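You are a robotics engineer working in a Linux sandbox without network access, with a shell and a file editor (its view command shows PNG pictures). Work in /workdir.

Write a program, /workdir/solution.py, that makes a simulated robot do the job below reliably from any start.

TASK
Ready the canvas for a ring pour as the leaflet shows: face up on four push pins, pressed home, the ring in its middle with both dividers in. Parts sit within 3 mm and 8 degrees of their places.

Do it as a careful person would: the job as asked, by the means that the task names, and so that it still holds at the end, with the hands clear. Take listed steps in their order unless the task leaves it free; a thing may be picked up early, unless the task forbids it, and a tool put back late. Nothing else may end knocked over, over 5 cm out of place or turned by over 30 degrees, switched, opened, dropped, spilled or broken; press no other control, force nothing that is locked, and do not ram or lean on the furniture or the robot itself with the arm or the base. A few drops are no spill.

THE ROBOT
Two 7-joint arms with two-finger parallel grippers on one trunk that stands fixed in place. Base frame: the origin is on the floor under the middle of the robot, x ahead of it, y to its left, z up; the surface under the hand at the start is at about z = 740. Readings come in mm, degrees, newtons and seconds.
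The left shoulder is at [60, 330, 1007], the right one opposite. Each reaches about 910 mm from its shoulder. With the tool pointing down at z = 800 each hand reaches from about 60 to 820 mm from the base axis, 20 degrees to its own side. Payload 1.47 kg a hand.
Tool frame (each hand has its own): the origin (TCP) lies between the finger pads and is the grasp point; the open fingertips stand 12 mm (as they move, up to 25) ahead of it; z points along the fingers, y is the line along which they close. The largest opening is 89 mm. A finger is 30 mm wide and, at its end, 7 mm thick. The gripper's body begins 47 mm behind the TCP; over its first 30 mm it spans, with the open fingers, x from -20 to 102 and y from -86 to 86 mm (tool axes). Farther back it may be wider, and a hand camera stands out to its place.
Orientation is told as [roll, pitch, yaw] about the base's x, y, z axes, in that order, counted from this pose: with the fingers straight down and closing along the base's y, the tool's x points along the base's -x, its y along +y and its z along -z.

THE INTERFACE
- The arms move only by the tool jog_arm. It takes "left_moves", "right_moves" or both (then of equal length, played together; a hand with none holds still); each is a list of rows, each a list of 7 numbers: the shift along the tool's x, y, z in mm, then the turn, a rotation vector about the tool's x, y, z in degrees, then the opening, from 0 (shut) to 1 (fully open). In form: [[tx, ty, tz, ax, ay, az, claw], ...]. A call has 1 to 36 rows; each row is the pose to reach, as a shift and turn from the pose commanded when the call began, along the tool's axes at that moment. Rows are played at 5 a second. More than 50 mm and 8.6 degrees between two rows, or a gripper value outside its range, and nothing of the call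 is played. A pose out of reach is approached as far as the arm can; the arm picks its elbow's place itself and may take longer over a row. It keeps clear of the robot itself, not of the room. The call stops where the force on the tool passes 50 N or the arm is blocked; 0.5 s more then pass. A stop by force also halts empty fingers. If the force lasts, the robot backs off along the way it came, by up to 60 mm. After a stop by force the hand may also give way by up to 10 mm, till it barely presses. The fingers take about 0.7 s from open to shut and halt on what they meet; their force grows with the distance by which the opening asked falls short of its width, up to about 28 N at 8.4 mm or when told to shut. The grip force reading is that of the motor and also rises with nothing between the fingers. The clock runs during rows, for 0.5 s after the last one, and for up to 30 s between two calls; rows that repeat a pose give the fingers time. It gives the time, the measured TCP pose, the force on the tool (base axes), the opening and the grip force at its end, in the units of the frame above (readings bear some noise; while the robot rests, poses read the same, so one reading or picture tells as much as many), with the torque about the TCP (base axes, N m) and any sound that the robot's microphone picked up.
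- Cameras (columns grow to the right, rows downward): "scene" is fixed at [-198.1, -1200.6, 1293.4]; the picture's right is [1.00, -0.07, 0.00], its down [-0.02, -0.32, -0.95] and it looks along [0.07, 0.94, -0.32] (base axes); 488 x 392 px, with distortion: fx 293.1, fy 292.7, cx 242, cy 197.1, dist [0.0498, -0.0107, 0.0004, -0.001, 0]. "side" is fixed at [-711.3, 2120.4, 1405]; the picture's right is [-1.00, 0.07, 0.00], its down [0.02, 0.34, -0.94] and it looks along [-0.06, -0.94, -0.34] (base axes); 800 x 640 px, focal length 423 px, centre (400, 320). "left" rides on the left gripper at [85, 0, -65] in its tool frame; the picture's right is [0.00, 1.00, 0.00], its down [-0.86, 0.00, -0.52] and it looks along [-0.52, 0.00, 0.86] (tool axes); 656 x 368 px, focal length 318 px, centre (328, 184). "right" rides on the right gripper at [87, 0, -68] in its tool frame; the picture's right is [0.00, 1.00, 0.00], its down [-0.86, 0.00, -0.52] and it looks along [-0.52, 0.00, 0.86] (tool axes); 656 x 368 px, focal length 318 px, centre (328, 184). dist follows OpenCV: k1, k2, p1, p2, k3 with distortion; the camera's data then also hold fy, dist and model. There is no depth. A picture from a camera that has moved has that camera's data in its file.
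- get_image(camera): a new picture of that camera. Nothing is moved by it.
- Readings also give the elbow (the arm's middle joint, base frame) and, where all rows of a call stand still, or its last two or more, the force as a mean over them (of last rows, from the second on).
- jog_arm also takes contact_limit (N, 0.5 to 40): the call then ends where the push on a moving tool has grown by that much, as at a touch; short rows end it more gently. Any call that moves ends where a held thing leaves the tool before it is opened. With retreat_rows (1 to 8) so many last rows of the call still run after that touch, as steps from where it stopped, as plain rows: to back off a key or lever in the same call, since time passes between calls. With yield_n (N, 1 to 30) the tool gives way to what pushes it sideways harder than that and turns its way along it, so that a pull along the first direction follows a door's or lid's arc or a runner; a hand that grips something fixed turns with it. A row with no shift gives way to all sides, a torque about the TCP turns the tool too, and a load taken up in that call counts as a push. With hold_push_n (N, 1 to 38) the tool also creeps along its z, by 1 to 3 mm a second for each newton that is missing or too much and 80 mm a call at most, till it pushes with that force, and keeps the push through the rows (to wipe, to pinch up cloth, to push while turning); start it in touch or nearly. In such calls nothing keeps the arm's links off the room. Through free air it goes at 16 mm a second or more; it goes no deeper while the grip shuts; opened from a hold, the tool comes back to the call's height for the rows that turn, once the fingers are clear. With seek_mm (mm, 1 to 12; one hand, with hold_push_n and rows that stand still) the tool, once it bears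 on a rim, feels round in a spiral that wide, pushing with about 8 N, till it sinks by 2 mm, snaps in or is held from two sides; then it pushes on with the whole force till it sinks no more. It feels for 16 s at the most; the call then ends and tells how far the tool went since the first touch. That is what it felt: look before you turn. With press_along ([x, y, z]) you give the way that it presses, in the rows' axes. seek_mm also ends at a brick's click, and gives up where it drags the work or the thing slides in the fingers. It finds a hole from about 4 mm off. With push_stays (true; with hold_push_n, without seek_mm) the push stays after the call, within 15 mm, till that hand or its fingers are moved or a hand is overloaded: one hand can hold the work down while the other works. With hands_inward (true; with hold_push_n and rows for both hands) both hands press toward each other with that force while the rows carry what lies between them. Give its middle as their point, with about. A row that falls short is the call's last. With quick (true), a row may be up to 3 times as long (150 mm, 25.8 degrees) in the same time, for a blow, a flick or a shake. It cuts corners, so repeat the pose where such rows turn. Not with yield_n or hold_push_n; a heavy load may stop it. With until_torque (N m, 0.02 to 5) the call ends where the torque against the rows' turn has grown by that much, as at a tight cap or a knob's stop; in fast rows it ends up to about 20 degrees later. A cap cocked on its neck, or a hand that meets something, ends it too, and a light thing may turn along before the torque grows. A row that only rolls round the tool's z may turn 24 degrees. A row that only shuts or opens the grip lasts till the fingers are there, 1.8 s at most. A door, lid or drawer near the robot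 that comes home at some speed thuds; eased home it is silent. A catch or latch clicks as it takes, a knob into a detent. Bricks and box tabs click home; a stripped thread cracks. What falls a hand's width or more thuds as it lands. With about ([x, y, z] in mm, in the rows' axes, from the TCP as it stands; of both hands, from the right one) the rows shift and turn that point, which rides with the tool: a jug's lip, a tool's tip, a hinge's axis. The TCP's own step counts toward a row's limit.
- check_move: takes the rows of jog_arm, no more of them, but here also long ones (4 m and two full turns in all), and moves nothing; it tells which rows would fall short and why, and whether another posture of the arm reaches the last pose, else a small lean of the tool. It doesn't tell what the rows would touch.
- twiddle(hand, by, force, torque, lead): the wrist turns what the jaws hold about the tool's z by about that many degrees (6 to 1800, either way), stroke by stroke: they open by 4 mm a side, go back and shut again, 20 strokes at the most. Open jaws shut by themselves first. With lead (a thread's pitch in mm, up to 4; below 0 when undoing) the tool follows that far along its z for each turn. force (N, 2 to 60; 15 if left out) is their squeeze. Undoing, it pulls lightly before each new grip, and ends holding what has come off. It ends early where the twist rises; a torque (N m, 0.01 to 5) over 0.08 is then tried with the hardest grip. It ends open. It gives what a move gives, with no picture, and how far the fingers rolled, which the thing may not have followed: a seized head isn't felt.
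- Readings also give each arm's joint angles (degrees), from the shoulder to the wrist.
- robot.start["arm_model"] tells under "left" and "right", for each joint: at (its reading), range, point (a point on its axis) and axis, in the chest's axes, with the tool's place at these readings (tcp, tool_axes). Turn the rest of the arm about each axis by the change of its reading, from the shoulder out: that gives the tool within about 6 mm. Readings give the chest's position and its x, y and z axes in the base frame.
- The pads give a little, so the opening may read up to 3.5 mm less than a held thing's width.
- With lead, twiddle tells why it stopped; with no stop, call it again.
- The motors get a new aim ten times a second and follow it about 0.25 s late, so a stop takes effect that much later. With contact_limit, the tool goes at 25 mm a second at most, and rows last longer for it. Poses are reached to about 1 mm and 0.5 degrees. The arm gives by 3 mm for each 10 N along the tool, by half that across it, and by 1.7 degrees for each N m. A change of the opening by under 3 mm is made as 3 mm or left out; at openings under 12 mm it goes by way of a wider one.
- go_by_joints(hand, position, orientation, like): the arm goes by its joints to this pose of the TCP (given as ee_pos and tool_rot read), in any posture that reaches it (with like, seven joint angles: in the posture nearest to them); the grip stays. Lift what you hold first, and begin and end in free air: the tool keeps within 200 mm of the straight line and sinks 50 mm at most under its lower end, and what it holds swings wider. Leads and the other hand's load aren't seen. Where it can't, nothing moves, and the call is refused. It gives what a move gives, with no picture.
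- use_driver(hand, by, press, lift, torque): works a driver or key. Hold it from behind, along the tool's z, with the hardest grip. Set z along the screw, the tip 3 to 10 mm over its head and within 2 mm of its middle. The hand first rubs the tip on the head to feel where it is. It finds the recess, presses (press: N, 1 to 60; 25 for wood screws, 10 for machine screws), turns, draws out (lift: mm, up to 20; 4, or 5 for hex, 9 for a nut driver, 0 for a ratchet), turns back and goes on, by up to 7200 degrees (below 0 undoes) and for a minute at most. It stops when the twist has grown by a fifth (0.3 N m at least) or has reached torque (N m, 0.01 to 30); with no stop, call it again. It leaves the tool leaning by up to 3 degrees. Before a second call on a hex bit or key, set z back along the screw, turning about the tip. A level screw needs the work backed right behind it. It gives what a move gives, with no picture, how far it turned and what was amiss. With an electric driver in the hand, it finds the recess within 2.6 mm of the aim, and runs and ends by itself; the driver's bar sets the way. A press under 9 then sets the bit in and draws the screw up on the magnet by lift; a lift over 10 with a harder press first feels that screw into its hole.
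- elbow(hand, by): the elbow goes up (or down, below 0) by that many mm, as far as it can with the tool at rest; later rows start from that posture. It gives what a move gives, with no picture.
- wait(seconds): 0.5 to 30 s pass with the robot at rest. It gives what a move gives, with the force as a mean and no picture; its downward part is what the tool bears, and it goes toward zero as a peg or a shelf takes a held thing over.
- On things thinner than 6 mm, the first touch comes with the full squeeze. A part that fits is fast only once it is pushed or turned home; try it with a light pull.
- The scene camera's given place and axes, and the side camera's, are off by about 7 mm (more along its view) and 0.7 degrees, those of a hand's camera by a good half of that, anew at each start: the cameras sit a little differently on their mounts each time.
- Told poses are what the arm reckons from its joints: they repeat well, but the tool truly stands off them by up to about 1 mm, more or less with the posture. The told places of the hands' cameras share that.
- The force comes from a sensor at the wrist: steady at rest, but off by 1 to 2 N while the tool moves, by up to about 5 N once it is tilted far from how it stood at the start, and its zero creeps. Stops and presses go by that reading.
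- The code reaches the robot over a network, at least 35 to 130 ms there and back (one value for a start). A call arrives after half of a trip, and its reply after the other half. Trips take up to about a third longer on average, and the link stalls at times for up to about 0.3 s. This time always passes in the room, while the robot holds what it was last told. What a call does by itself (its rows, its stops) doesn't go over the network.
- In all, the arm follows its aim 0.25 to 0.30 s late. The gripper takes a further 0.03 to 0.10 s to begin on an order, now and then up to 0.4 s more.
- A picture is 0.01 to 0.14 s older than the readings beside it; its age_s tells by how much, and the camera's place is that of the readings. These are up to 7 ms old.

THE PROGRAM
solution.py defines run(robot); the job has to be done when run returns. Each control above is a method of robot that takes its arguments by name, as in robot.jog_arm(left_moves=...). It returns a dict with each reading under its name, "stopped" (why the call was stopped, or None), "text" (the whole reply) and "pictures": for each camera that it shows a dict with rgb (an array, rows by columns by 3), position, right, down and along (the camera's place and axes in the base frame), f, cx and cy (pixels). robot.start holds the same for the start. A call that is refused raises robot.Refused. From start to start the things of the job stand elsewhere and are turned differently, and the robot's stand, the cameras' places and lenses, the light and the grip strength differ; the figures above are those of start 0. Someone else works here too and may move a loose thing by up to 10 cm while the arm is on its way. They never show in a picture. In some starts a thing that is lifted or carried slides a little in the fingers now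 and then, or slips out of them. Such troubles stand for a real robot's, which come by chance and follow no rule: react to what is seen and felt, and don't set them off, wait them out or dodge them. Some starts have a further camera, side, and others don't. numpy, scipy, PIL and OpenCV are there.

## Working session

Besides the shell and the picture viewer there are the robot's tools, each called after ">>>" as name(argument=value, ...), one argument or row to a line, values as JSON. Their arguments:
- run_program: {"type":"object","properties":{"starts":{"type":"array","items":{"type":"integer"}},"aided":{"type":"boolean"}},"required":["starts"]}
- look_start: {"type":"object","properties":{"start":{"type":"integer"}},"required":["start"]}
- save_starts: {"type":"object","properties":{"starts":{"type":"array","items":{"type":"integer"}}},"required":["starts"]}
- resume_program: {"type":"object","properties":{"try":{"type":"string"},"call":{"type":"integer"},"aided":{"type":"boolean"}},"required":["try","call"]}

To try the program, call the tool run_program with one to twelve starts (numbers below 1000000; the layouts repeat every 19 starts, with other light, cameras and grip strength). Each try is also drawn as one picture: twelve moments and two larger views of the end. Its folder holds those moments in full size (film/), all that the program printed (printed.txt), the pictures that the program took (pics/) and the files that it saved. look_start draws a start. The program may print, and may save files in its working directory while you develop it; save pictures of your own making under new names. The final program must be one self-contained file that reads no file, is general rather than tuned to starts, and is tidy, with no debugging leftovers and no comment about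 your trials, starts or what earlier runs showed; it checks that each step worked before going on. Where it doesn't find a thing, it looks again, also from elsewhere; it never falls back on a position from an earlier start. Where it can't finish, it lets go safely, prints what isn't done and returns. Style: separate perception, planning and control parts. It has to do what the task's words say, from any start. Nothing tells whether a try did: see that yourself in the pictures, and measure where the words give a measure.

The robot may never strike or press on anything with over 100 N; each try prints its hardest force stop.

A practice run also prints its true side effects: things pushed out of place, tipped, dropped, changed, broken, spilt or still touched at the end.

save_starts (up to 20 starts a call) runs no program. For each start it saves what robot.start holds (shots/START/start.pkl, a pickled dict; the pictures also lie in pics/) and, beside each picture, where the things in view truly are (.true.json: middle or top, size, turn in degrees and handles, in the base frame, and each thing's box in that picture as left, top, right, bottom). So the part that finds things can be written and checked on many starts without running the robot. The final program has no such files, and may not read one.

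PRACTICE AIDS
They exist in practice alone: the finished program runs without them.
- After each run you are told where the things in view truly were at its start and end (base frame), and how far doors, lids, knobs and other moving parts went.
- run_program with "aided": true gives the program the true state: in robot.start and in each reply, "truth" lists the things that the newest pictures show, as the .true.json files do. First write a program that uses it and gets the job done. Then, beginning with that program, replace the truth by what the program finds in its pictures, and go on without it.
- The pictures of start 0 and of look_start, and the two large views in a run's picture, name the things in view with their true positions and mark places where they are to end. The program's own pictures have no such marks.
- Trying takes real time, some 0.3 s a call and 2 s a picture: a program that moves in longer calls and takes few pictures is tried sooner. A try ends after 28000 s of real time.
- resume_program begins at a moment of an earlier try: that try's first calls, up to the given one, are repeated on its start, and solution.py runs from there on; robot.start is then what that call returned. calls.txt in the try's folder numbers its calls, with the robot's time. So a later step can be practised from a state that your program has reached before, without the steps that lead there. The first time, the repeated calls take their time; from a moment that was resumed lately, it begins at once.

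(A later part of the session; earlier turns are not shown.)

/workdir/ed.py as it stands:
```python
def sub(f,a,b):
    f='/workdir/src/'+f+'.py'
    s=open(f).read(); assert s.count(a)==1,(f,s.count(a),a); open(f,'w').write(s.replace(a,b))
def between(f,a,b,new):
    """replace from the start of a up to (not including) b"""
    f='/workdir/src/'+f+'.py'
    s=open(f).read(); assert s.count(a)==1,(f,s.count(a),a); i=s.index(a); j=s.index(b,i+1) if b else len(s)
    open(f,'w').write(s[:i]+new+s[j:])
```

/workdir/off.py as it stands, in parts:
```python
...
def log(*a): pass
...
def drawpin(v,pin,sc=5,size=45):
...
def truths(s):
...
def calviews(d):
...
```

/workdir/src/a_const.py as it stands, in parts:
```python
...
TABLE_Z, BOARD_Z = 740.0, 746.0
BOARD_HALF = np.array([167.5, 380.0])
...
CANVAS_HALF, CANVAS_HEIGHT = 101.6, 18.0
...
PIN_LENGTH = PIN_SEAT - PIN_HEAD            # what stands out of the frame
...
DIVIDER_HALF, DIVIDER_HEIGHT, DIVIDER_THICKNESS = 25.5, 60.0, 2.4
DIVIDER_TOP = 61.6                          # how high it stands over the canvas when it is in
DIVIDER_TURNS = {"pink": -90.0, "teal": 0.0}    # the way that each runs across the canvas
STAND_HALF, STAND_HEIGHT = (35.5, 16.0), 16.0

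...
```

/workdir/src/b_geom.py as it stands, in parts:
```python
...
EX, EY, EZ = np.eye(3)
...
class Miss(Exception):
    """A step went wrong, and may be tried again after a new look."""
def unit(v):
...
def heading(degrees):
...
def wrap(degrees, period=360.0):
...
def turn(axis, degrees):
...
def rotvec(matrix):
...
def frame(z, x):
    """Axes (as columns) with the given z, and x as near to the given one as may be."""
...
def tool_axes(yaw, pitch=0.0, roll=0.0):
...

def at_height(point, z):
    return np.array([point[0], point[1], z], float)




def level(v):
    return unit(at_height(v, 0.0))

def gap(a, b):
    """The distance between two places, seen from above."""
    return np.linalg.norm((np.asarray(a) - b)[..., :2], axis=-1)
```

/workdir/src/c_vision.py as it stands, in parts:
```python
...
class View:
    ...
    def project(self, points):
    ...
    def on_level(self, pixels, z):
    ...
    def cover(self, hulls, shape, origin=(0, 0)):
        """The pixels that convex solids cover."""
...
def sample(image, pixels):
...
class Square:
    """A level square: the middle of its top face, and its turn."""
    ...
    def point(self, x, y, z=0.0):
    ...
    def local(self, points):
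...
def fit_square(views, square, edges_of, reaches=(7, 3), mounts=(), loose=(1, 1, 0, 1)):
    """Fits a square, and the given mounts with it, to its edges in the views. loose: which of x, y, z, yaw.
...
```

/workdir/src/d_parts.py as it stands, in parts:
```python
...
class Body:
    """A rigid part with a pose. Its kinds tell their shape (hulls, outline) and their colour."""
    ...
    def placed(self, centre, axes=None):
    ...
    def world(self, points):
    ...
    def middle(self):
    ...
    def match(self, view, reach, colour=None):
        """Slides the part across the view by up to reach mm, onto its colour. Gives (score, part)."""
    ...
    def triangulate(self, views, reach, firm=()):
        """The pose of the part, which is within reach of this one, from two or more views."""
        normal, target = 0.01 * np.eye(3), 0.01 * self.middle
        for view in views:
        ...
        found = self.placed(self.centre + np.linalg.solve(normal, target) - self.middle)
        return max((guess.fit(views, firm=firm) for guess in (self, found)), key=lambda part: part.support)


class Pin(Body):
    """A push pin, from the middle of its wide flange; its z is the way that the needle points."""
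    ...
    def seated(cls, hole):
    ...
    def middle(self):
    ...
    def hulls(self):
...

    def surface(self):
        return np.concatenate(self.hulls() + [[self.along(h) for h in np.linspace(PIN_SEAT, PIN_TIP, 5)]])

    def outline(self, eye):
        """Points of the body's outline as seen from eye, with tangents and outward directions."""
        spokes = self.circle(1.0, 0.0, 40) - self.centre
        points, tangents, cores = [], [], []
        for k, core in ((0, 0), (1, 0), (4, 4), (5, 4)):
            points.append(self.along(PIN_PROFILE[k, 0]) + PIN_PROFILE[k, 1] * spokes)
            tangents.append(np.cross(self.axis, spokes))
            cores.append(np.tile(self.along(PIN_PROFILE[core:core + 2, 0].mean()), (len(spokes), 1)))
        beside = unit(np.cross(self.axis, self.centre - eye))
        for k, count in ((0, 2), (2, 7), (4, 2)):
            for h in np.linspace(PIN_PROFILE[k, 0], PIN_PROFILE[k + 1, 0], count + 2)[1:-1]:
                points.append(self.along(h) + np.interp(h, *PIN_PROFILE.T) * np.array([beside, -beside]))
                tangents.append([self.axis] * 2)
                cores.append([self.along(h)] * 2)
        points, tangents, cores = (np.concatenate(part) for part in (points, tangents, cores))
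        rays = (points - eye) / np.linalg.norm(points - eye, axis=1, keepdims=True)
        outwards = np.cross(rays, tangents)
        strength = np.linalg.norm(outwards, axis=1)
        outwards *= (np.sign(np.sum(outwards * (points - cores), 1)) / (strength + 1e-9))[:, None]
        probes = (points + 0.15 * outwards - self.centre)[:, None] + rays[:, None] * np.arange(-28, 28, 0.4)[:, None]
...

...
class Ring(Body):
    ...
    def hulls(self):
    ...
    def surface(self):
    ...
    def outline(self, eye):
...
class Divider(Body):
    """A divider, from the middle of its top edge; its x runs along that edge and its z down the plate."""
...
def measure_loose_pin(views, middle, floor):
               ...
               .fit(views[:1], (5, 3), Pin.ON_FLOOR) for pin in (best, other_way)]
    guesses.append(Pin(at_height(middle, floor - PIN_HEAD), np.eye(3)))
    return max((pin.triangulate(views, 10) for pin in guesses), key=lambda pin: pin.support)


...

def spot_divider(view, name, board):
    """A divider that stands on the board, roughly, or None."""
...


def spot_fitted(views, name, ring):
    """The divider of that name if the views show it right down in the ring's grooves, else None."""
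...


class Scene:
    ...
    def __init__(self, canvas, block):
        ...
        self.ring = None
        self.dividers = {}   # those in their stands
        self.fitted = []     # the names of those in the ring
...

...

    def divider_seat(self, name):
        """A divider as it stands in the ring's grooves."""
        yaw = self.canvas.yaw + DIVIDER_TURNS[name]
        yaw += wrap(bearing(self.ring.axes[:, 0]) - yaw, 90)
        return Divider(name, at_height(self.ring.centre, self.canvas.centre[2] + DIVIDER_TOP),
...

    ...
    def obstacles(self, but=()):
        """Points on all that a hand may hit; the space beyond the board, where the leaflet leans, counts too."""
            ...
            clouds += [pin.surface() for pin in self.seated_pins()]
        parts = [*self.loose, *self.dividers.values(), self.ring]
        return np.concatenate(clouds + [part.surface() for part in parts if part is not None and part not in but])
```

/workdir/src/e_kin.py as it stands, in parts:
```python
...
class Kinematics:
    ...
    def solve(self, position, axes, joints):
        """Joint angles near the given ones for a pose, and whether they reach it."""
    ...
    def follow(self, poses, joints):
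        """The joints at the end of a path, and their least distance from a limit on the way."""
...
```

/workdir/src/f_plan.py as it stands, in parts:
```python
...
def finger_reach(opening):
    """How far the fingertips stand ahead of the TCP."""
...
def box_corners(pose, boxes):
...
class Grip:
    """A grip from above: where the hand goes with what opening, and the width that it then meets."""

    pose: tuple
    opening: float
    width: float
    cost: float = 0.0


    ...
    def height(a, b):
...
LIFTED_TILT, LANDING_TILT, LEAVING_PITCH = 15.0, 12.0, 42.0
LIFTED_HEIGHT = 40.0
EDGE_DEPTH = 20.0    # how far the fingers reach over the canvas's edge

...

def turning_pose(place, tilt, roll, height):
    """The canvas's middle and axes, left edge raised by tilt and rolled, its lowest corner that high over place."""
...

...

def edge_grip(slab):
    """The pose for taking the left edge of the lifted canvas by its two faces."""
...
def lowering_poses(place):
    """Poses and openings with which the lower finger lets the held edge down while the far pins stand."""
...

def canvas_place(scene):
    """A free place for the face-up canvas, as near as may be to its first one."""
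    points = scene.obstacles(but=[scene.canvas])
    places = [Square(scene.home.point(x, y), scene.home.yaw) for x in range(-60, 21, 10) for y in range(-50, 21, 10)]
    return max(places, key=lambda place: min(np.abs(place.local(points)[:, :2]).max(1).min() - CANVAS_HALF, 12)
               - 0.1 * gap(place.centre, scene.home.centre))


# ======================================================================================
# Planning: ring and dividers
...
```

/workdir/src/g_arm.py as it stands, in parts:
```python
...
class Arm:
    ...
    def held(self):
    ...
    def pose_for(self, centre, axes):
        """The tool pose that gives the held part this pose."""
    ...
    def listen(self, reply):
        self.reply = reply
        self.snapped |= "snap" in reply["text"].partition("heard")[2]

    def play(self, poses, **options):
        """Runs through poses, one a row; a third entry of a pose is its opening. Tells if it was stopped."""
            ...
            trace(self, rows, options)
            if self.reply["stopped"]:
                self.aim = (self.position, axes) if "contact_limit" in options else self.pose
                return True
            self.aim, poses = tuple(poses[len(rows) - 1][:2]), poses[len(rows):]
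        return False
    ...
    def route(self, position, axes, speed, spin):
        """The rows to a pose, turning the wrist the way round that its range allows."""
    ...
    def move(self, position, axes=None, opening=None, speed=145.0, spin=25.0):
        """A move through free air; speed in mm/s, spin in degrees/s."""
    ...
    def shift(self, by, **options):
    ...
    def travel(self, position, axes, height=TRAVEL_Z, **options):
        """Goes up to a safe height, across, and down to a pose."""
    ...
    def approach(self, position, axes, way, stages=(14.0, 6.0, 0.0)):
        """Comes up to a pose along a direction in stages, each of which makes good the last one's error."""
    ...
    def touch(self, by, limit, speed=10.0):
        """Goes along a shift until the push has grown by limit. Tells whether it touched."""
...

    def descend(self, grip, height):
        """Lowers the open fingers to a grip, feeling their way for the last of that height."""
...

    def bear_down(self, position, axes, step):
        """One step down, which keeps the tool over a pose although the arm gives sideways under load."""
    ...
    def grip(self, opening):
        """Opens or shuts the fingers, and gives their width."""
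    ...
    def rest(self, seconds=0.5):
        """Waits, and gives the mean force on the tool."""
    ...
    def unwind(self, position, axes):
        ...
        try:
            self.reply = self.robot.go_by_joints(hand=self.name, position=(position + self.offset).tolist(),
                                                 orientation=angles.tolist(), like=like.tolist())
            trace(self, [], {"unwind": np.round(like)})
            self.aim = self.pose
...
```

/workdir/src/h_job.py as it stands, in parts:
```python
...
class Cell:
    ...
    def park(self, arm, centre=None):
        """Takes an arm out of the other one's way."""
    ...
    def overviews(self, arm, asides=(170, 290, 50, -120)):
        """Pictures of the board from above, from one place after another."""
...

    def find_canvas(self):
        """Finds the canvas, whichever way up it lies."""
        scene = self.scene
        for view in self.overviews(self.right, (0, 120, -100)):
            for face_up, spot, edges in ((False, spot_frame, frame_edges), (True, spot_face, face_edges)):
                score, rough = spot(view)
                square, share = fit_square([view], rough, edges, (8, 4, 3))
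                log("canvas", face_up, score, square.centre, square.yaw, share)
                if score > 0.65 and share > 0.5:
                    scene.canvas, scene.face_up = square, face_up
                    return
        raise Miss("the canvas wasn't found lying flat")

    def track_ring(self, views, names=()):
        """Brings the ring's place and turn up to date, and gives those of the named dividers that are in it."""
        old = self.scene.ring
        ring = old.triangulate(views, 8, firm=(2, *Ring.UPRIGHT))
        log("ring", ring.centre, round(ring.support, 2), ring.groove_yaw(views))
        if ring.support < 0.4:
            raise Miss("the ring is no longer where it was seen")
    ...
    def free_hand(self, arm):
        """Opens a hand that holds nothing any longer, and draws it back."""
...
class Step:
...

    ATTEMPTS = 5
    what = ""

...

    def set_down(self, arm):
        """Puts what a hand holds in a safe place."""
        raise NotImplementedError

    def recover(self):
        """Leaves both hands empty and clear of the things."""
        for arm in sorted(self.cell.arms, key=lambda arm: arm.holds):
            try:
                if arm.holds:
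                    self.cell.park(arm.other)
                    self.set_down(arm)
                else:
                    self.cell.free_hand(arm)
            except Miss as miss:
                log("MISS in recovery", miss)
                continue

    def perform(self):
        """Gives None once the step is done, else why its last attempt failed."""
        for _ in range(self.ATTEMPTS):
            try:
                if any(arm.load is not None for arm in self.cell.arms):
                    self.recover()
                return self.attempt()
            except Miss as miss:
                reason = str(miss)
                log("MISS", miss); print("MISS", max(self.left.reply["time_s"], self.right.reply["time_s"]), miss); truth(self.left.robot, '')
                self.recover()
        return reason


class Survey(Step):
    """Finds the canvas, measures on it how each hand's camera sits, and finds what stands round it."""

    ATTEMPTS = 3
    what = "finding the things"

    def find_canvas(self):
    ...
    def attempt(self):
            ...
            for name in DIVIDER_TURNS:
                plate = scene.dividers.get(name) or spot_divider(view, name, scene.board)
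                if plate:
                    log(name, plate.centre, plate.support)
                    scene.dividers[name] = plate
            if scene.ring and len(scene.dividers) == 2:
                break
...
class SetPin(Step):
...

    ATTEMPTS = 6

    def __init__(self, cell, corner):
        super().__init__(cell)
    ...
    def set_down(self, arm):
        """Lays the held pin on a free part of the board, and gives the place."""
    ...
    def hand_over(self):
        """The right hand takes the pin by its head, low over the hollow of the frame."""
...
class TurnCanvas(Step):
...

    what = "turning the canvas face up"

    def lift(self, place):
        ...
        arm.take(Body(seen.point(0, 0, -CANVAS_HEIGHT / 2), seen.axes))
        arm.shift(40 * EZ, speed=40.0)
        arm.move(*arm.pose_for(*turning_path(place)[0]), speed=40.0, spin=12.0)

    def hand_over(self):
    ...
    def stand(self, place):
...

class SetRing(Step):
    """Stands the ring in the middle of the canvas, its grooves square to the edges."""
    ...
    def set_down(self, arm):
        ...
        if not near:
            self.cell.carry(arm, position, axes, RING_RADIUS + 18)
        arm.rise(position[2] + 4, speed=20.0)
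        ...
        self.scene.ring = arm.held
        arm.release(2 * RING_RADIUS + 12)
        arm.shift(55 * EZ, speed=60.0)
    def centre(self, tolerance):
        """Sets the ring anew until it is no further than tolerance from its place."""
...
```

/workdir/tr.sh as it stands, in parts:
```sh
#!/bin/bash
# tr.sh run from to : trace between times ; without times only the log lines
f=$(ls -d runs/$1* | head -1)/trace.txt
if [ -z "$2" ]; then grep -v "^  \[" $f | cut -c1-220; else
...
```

```bash
cd /workdir && cat > e4.py <<'E'
from ed import *
# ---------------- arm
sub('g_arm','''        self.reply = reply
        self.snapped''','''        self.reply = self.other.reply = reply
        self.snapped''')
sub('g_arm','''            if self.reply["stopped"]:
                self.aim = (self.position, axes) if "contact_limit" in options else self.pose
                return True
''','''            stopped = self.reply["stopped"]
            if stopped and "left the tool" in stopped:
                loser = self.other if f"{self.other.name} hand" in stopped else self
                loser.load, self.aim = None, self.pose
                raise Miss(f"what the {loser.name} hand held has slipped out")
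            if stopped:
                self.aim = (self.position, axes) if "contact_limit" in options else self.pose
                return True
''')
between('g_arm','    def descend(','    def bear_down(','''    def descend(self, grip, distance):
        """Brings the open fingers up to a grip, feeling their way for the last of that distance."""
        position, axes = grip.pose
        self.opening = grip.opening
        self.approach(position - distance * axes[:, 2], axes, axes[:, 2], (8.0, 0.0))
        touched = self.touch(position - self.position, 3.0, speed=15.0)
        if (position - self.position) @ axes[:, 2] > grip.play:
            raise Miss("a finger came down on something")
        return touched

    def drag(self, begin, end, opening, push):
        """Sets the fingertips on a thing and slides it along, from one place and turn of theirs to another."""
        self.travel(begin[0] + (finger_reach(opening) + 35) * EZ, begin[1], height=950, opening=opening)
        if not self.touch(-45 * EZ, 2.0, speed=15.0):
            raise Miss("there was nothing to slide")
        self.play(self.route(at_height(end[0], self.aim[0][2]), end[1], 25.0, 12.0), hold_push_n=push)
        self.aim = self.pose
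        self.shift(45 * EZ, speed=60.0)

''')
sub('g_arm','''            self.reply = self.robot.go_by_joints(hand=self.name, position=(position + self.offset).tolist(),
                                                 orientation=angles.tolist(), like=like.tolist())
''','''            self.listen(self.robot.go_by_joints(hand=self.name, position=(position + self.offset).tolist(),
                                                orientation=angles.tolist(), like=like.tolist()))
''')
# ---------------- plan
sub('f_plan','''    """A grip from above: where the hand goes with what opening, and the width that it then meets."""

    pose: tuple
    opening: float
    width: float
    cost: float = 0.0
''','''    """Where the hand goes with what opening, the width that it then meets, and how far short it may stop."""

    pose: tuple
    opening: float
    width: float
    cost: float = 0.0
    play: float = 5.0
''')
between('f_plan','def turning_pose(','def edge_grip(','''def turning_pose(place, tilt, swivel, height):
    """The pose of the canvas with its left edge raised by tilt, swivelled, and its lowest corner at that height.

    It stands off to the side from which it would topple onto place.
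    """
    swivelled = place.axes @ turn(EZ, swivel)
    axes = swivelled @ turn(EX, tilt)
    box = [[-CANVAS_HALF, -CANVAS_HALF, -CANVAS_HEIGHT / 2], [CANVAS_HALF, CANVAS_HALF, CANVAS_HEIGHT / 2 + PIN_LENGTH]]
    lowest = box_corners((0.0, axes), np.array([box]))[0][:, 2].min()
    return place.point(0, 0, height - lowest) + 72 * np.sin(np.radians(tilt)) ** 2 * swivelled[:, 1], axes


def turning_path(place):
    """The canvas's poses as it is turned over. Its lower edge stays level, so that it can't twist in the grip."""
    keys = np.array([[LIFTED_TILT, 0, LIFTED_HEIGHT], [60, 0, 16], [90, 15, 16], [102, 50, 16], [112, 100, 16],
                     [140, 150, 16], [180 - LANDING_TILT, 180, 12]])
    marks = np.r_[0, np.cumsum(np.linalg.norm(np.diff(keys[:, :2], axis=0), axis=1))]
    stations = np.column_stack([np.interp(np.linspace(-15, marks[-1] + 20, 72), marks, key) for key in keys.T])
    return [turning_pose(place, *station) for station in ndimage.gaussian_filter1d(stations, 2.0, axis=0, mode="nearest")]


''')
between('f_plan','def canvas_place(','# =====','''def canvas_place(scene):
    """A place with room all round for turning the canvas, as near as may be to its first one."""
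    others = cKDTree(scene.obstacles(but=[scene.canvas])[:, :2])
    places = [Square(scene.home.point(x, y), scene.home.yaw) for x in range(-40, 11, 5) for y in range(-30, 31, 5)]
    return max(places, key=lambda place: min(others.query(place.centre[:2])[0], TURNING_ROOM)
               - 0.1 * gap(place.centre, scene.home.centre))


''')
sub('f_plan','''LIFTED_HEIGHT = 40.0
''','''LIFTED_HEIGHT, TURNING_ROOM = 30.0, 165.0
''')
# ---------------- job: canvas
between('h_job','    def find_canvas(self):\n        """Finds the canvas, whichever','    def track_ring(','''    def find_canvas(self):
        """Finds the canvas, whichever way up it lies. Tells whether it lies flat."""
        scene, guesses = self.scene, []
        for view in self.overviews(self.right, (0, 120, -100)):
            for face_up, spot, edges in ((False, spot_frame, frame_edges), (True, spot_face, face_edges)):
                score, rough = spot(view)
                square, share = fit_square([view], rough, edges, (8, 4, 3))
                log("canvas", face_up, score, square.centre, square.yaw, share)
                if score > 0.65 and share > 0.5:
                    scene.canvas, scene.face_up = square, face_up
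                    return True
                guesses.append((score - 0.15 * face_up, rough, face_up))
        score, rough, face_up = max(guesses, key=lambda guess: guess[0])
        if score < 0.5:
            raise Miss("the canvas wasn't found")
        scene.canvas, scene.face_up = rough, face_up
        return False

''')
between('h_job','''    def set_down(self, arm):
        place = canvas_place(self.scene)''','class SetRing(','''    def set_down(self, arm):
        """Lowers the canvas onto the board, the way up that it is."""
        place = canvas_place(self.scene)
        if arm.held.axes[2, 2] < 0:
            return self.stand(place)
        arm.move(*arm.pose_for(*turning_pose(place, LIFTED_TILT * (arm is self.left), 0, 20)), speed=40.0, spin=12.0)
        arm.touch(-27 * EZ, 4.0, speed=15.0)
        self.cell.free_hand(arm)

    def straighten(self):
        """Finds the canvas, and slides it back to its place if it has come to lie elsewhere."""
        scene = self.scene
        for _ in range(4):
            flat = self.cell.find_canvas()
            canvas, place = scene.canvas, canvas_place(scene)
            if flat and gap(canvas.centre, place.centre) < 30 and abs(wrap(canvas.yaw - place.yaw, 90)) < 10:
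                return
            begin = at_height(canvas.centre, canvas.centre[2] if scene.face_up else BOARD_Z), tool_axes(180 + canvas.yaw)
            arm = max(self.cell.arms, key=lambda arm: arm.side * (canvas.centre[1] - 30))
            self.cell.park(arm.other)
            arm.drag(begin, (place.centre, tool_axes(180 + place.yaw)), 70.0, 5.0)
        raise Miss("the canvas doesn't lie flat in its place")

    def attempt(self):
        self.straighten()
        if not self.scene.face_up:
            place = canvas_place(self.scene)
            self.lift(place)
            self.hand_over()
            self.left.follow([self.left.pose_for(*pose) for pose in turning_path(place)])
            self.stand(place)
            self.straighten()
        if not self.scene.face_up:
            raise Miss("the canvas lies face down")


''')
sub('h_job','''    what = "turning the canvas face up"
''','''    what = "turning the canvas face up"
''')
sub('h_job','''        arm.shift(40 * EZ, speed=40.0)
        arm.move(*arm.pose_for(*turning_path''','''        arm.shift(LIFTED_HEIGHT * EZ, speed=40.0)
        arm.move(*arm.pose_for(*turning_path''')
sub('h_job','''    ATTEMPTS = 5
    what = ""''','''    ATTEMPTS = 9
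    what = ""''')
sub('h_job','''    ATTEMPTS = 6

    def __init__(self, cell, corner)''','''    def __init__(self, cell, corner)''')
sub('h_job','''        """Leaves both hands empty and clear of the things."""
''','''        """Leaves both hands empty and clear of the things."""
        self.left.rest(1.0)
''')
sub('h_job','RING_RADIUS + 18)','RING_RADIUS + 12)')
E
python e4.py && python - <<'E'
from off import *
P=turning_path(Square([450,0,746],0))
G=[edge_grip(Body(*p)) for p in P]
print(max(np.linalg.norm(rotvec(b[1]@a[1].T)) for a,b in zip(G,G[1:])),max(np.linalg.norm(b[0]-a[0]) for a,b in zip(G,G[1:])))
print(G[0],G[-1],lowering_poses(Square([450,0,746],0))[0])
E
```

```text
4.223336273326543 11.30759494524562
(array([450.  , 108.06, 839.07]), array([[ 1.  ,  0.  ,  0.  ],
       [ 0.  , -0.26, -0.97],
       [ 0.  ,  0.97, -0.26]])) (array([450.03, 101.39, 831.78]), array([[-1.  ,  0.  , -0.  ],
       [ 0.  ,  0.21, -0.98],
       [ 0.  , -0.98, -0.21]])) (array([450.  ,  95.34, 821.11]), array([[-1.  ,  0.  ,  0.  ],
       [ 0.  ,  0.21, -0.98],
       [ 0.  , -0.98, -0.21]]), np.float64(24.0))
```

```bash
cd /workdir && cat > e5.py <<'E'
from ed import *
# ---------------- perception of dividers
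sub('a_const','''DIVIDER_TURNS = {"pink": -90.0, "teal": 0.0}    # the way that each runs across the canvas
''','''DIVIDER_TURNS = {"pink": 90.0, "teal": 0.0}    # the way that each runs across the canvas
''')
sub('b_geom','''def at_height(point, z):
    return np.array([point[0], point[1], z], float)




''','''def at_height(point, z):
    return np.array([point[0], point[1], z], float)


''')
sub('b_geom','''def gap(a, b):''','''def meeting_point(eyes, points, near):
    """Where the lines from the eyes through the points come closest; near settles it if they run alike."""
    normal, target = 0.01 * np.eye(3), 0.01 * near
    for eye, point in zip(eyes, points):
        across = np.eye(3) - np.outer(unit(point - eye), unit(point - eye))
        normal, target = normal + across, target + across @ point
    return np.linalg.solve(normal, target)


def gap(a, b):''')
between('d_parts','''        normal, target = 0.01 * np.eye(3), 0.01 * self.middle''','''        return max((guess.fit''','''        middles = [self.match(view, reach)[1].middle for view in views]
        found = self.placed(self.centre - self.middle + meeting_point([view.position for view in views], middles, self.middle))
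''')
between('d_parts','''    def surface(self):
        return self.world([[x, 0, z] for x in np.linspace(-DIVIDER_HALF''','''    def outline(self, eye):
        across''','''    def surface(self):
        return self.world([[x, 0, z] for x in np.linspace(-DIVIDER_HALF, DIVIDER_HALF, 14) for z in np.linspace(0, self.bare, 9)])

    def agreement(self, views, patches):
        """How well the plate covers just the patches of its colour, from 0 to 1."""
        covers = [view.cover(self.hulls(), patch.shape) > 0 for view, patch in zip(views, patches)]
        return (sum(np.sum(cover & patch) for cover, patch in zip(covers, patches))
                / max(sum(np.sum(cover | patch) for cover, patch in zip(covers, patches)), 1))

    def right_way_up(self, views):
        """The plate with its top at the proper end: the pink one's slot comes from the top, the teal one's from below."""
        def slot(depths):
            lines = self.world([[[x, 0, z] for z in depths] for x in (-6, -1, 0, 1, 6)])
            shades = np.array([sample(self.colour(view), view.project(lines)).mean(1) for view in views])
            return np.sum(shades[:, [0, 4]].mean(1) - shades[:, 1:4].min(1))

        log("slot", slot(np.arange(3.0, 26)), slot(np.arange(35.0, 58)))
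        if (slot(np.arange(3.0, 26)) > slot(np.arange(35.0, 58))) == (self.name == "pink"):
            return self
        return self.placed(self.world([0, 0, DIVIDER_HEIGHT]), self.axes @ turn(EY, 180))

''')
between('d_parts','def spot_divider(','def spot_fitted(','''def divider_patch(view, name, board):
    """The pixels that show a divider on or beside the board."""
    colour = Divider(name, board.centre, board.axes).colour(view)
    count, labels, stats, middles = cv2.connectedComponentsWithStats((colour > 0.6).astype(np.uint8))
    places = view.on_level(middles, BOARD_Z + 30)
    areas = stats[:, cv2.CC_STAT_AREA] * (ndimage.mean(view.blue - 0.2 * view.red, labels, np.arange(count)) > 0)
    areas[0] = 0
    areas *= np.all(np.abs(board.local(places)[:, :2]) < BOARD_HALF + [8, 50], axis=1) & (areas > 25)
    return ((areas > 0) & (gap(places, places[np.argmax(areas)]) < 60))[labels]


def patch_place(view, patch, z):
    return view.on_level(np.argwhere(patch).mean(0)[::-1], z)


def standing_divider(view, name, board, patch):
    """The divider that the patch would show if it stood in its stand, roughly."""
    bare, top = DIVIDER_HEIGHT - STAND_HEIGHT, BOARD_Z + DIVIDER_HEIGHT
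    plate = Divider(name, at_height(patch_place(view, patch, top - bare / 2), top), frame(-EZ, board.axes[:, 0]), bare)
    plate.centre = view.on_level(view.project(plate.match(view, 15)[1].centre), top)
    return plate.fit([view], (4, 2), firm=(2, 3, 4))


def stray_divider(views, patches, name, middle):
    """The pose of a divider that lies or leans anyhow, or stands with its lower part hidden, round that middle."""
    upright = np.array([frame(-EZ, heading(yaw)) for yaw in range(0, 180, 6)])
    anyhow = np.array([turn(heading(way), lean) @ frame(heading(yaw), heading(yaw + 90)) for yaw in range(0, 180, 10)
                       for lean in range(0, 91, 15) for way in np.linspace(0, 360, lean // 4 + 1, endpoint=False)])
    shades, guesses = [cv2.GaussianBlur(np.float32(patch), (0, 0), 2.0) for patch in patches], []
    for bare, turns, count in ((DIVIDER_HEIGHT, anyhow, 5), (40.0, upright, 1), (20.0, upright, 1)):
        rim = np.array([[x, 0, z] for x in (-1, -0.4, 0.4, 1) for z in (-1, -0.4, 0.4, 1) if 1 in (abs(x), abs(z))])
        points = middle + np.concatenate([rim * ([DIVIDER_HALF, 0, bare / 2] + margin * np.ones(3))
                                          for margin in (-3, 3)]) @ turns.transpose(0, 2, 1)
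        score = sum(sample(shade, view.project(points)) for view, shade in zip(views, shades)) @ np.repeat([1, -1], len(rim))
        guesses += [Divider(name, middle - bare / 2 * turns[k][:, 2], turns[k], bare) for k in np.argsort(-score)[:count]]
    fits = [guess.fit(views, (9, 6, 3, 2)) for guess in guesses]
    for fit in fits: log("  stray", fit.bare, fit.middle, fit.axes[:, 1], fit.axes[:, 2], round(fit.support, 2), round(fit.agreement(views, patches), 2))
    plate = max(fits, key=lambda fit: fit.support + fit.agreement(views, patches))
    return plate.right_way_up(views) if plate.bare == DIVIDER_HEIGHT else plate


''')
between('d_parts','''    def divider_seat(self, name):''','''        yaw += wrap''','''    def divider_seat(self, name, side):
        """A divider as it stands in the ring's grooves, put there by the hand of that side."""
        yaw = self.canvas.yaw + side * DIVIDER_TURNS[name]
''')
sub('d_parts','''        parts = [*self.loose, *self.dividers.values(), self.ring]
''','''        parts = [*self.loose, *self.dividers.values(), self.ring]
        if self.ring is not None and self.ring not in but:
            parts += [self.divider_seat(name, 1) for name in self.fitted]
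''')
sub('d_parts','''        self.dividers = {}   # those in their stands''','''        self.dividers = {}   # those that aren't in the ring''')
sub('d_parts','''    guesses.append(Pin(at_height(middle, floor - PIN_HEAD), np.eye(3)))
''','''    guesses += [Pin(at_height(middle, floor - PIN_HEAD), np.eye(3)), Pin.seated(at_height(middle, floor + 3))]
''')
sub('h_job','''                plate = scene.dividers.get(name) or spot_divider(view, name, scene.board)
                if plate:
                    log(name, plate.centre, plate.support)
                    scene.dividers[name] = plate
''','''                patch = divider_patch(view, name, scene.board)
                if name not in scene.dividers and patch.any():
                    plate = standing_divider(view, name, scene.board, patch)
                    log(name, plate.centre, plate.support)
                    if plate.support > 0.3:
                        scene.dividers[name] = plate
''')
E
python e5.py && ls runs/014_start8/pics | tail -30 | tr '\n' ' '; python - <<'E'
from off import *
T=truths(0)
for n,t in T.items(): print(n,t['centre'],t.get('size'))
E
./tr.sh 014_start8 | tail -32 | cut -c1-150
```

```text
644_right.json 644_right.png 647_right.json 647_right.png 651_right.json 651_right.png 654_right.json 654_right.png 657_right.json 657_right.png 658_scene.json 658_scene.png 665_right.json 665_right.png 668_right.json 668_right.png 671_right.json 671_right.png 674_right.json 674_right.png 678_right.json 678_right.png 681_right.json 681_right.png 684_right.json 684_right.png 685_scene.json 685_scene.png 692_scene.json 692_scene.png primed canvas [422.0, -10.0, 755.0] [203.0, 203.0, 18.0]
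pouring ring [287.0, -213.0, 769.0] [58.0, 58.0, 46.0]
pink divider [463.0, -200.0, 776.0] [51.0, 2.0, 60.0]
teal divider [463.0, -270.0, 776.0] [51.0, 2.0, 60.0]
push pin [390.0, 345.0, 755.0] [19.0, 19.0, 32.0]
canvas work board [400.0, -10.0, 751.0] [760.0, 335.0, 22.0]
leaflet [697.0, 4.0, 873.0] [420.0, 193.0, 265.0]
   TRUTH teal divider [454.0, -331.0, 776.0] 0.0 0 [746.0, 806.0]
   TRUTH push pin [327.0, -164.0, 762.0] 167.0 180 [746.0, 778.0]
   TRUTH push pin [499.0, -164.0, 762.0] 80.0 179 [746.0, 778.0]
   TRUTH canvas work board [392.0, -71.0, 751.0] -90.0 0 [740.0, 762.0]
   TRUTH leaflet [719.0, -52.0, 873.0] -92.0 0 [740.0, 1005.0]
canvas False 0.33197206258773804 [ 492.95 -172.31  764.  ] 18.032971062603462 0.05555555555555555
canvas True 0.9805702567100525 [412.54 -77.18 786.05] -0.07284605501324071 0.9444444444444444
spot ring 0.67066395 0.7042129209916952 [412.89 -77.81 831.7 ]
face [412.75 -77.59 786.05] -0.08538186027393171 0.8819444444444444
ring [412.4  -77.66 831.4 ] 0.82 -0.5
shown pink 0.0 -0.25 0.0 [0. 0. 0.]
shown teal 0.0 -0.25 0.0 [0. 0. 0.]
ring error [-0.34 -0.06 46.  ] -0.4146181397260662
plate [553.12 -66.71 800.57] [1.   0.01 0.02] [ 0.02 -0.05 -1.  ] 0.3043119287715296
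MISS the pink divider couldn't be measured
   TRUTH primed canvas [413.0, -78.0, 778.0] -90.0 180 [768.0, 787.0]
   TRUTH pouring ring [413.0, -77.0, 810.0] 0.0 0 [786.0, 833.0]
   TRUTH pink divider [547.0, -68.0, 747.0] -89.0 90 [746.0, 748.0]
   TRUTH teal divider [454.0, -331.0, 776.0] 0.0 0 [746.0, 806.0]
   TRUTH push pin [499.0, 9.0, 762.0] 98.0 180 [746.0, 778.0]
   TRUTH push pin [327.0, -164.0, 762.0] 167.0 180 [746.0, 778.0]
   TRUTH push pin [499.0, -164.0, 762.0] 80.0 179 [746.0, 778.0]
   TRUTH leaflet [719.0, -52.0, 873.0] -92.0 0 [740.0, 1005.0]
   TRUTH canvas work board [392.0, -71.0, 751.0] -90.0 0 [740.0, 762.0]
   TRUTH clock work board [698.0, -60.0, 568.0] -90.0 0 [550.0, 586.0]
   TRUTH primed canvas [413.0, -78.0, 778.0] -90.0 180 [768.0, 787.0]
   TRUTH pouring ring [413.0, -77.0, 810.0] 0.0 0 [786.0, 833.0]
   TRUTH pink divider [547.0, -68.0, 747.0] -89.0 90 [746.0, 748.0]
   TRUTH teal divider [454.0, -331.0, 776.0] 0.0 0 [746.0, 806.0]
   TRUTH push pin [499.0, 9.0, 762.0] 98.0 180 [746.0, 778.0]
   TRUTH push pin [327.0, -164.0, 762.0] 167.0 180 [746.0, 778.0]
   TRUTH push pin [499.0, -164.0, 762.0] 80.0 179 [746.0, 778.0]
```

```bash
cd /workdir && python - <<'E'
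from off import *
import off
off.log=print
V,sq=calviews('runs/014_start8')
board=Square([392,-71,746],0)
print([ (k,np.round(V[k].position)) for k in V if k>660])
for k in (678,):
    p=divider_patch(V[k],'pink',board);print(p.sum(),patch_place(V[k],p,746))
vs=[V[681],V[684]];ps=[divider_patch(v,'pink',board) for v in vs]
t=time.time()
pl=[patch_place(v,p,776) for v,p in zip(vs,ps)]
m=meeting_point([v.position for v in vs],pl,pl[0]);print(m)
d=stray_divider(vs,ps,'pink',m);print(d.centre,d.axes,time.time()-t)
ims=[drawpin(v,d,4,55) for v in vs];cv2.imwrite('v/a.png',np.hstack(ims))
E
```

```text
[(665, array([ 444.,  -72., 1177.])), (668, array([ 444., -243., 1177.])), (671, array([ 416.,  -79., 1057.])), (674, array([ 489., -171., 1002.])), (678, array([ 443., -182., 1177.])), (681, array([ 608., -147.,  985.])), (684, array([612.,  23., 985.]))]
1540 [550.21 -66.75 746.  ]
[547.7  -68.12 744.61]
  stray 60.0 [546.91 -67.93 747.53] [-0. -0.  1.] [1.   0.01 0.  ] 0.95 0.97
  stray 60.0 [546.91 -67.93 747.54] [-0. -0.  1.] [1.   0.01 0.  ] 0.95 0.97
  stray 60.0 [546.91 -67.93 747.53] [-0. -0.  1.] [1.   0.01 0.  ] 0.95 0.97
  stray 60.0 [546.91 -67.93 747.53] [-0. -0.  1.] [1.   0.01 0.  ] 0.95 0.97
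  stray 60.0 [546.91 -67.93 747.54] [-0. -0.  1.] [1.   0.01 0.  ] 0.95 0.97
  stray 40.0 [551.03 -60.66 745.79] [ 0.11 -0.93 -0.35] [-0.13  0.33 -0.93] 0.52 0.26
  stray 20.0 [555.98 -67.94 746.63] [ 0.3  -0.02  0.95] [ 0.95 -0.03 -0.3 ] 0.31 0.36
slot 0.62078273 0.0
[516.91 -68.19 747.51] [[-0.01 -0.    1.  ]
 [ 1.   -0.    0.01]
 [ 0.    1.    0.  ]] 0.4600048065185547
```

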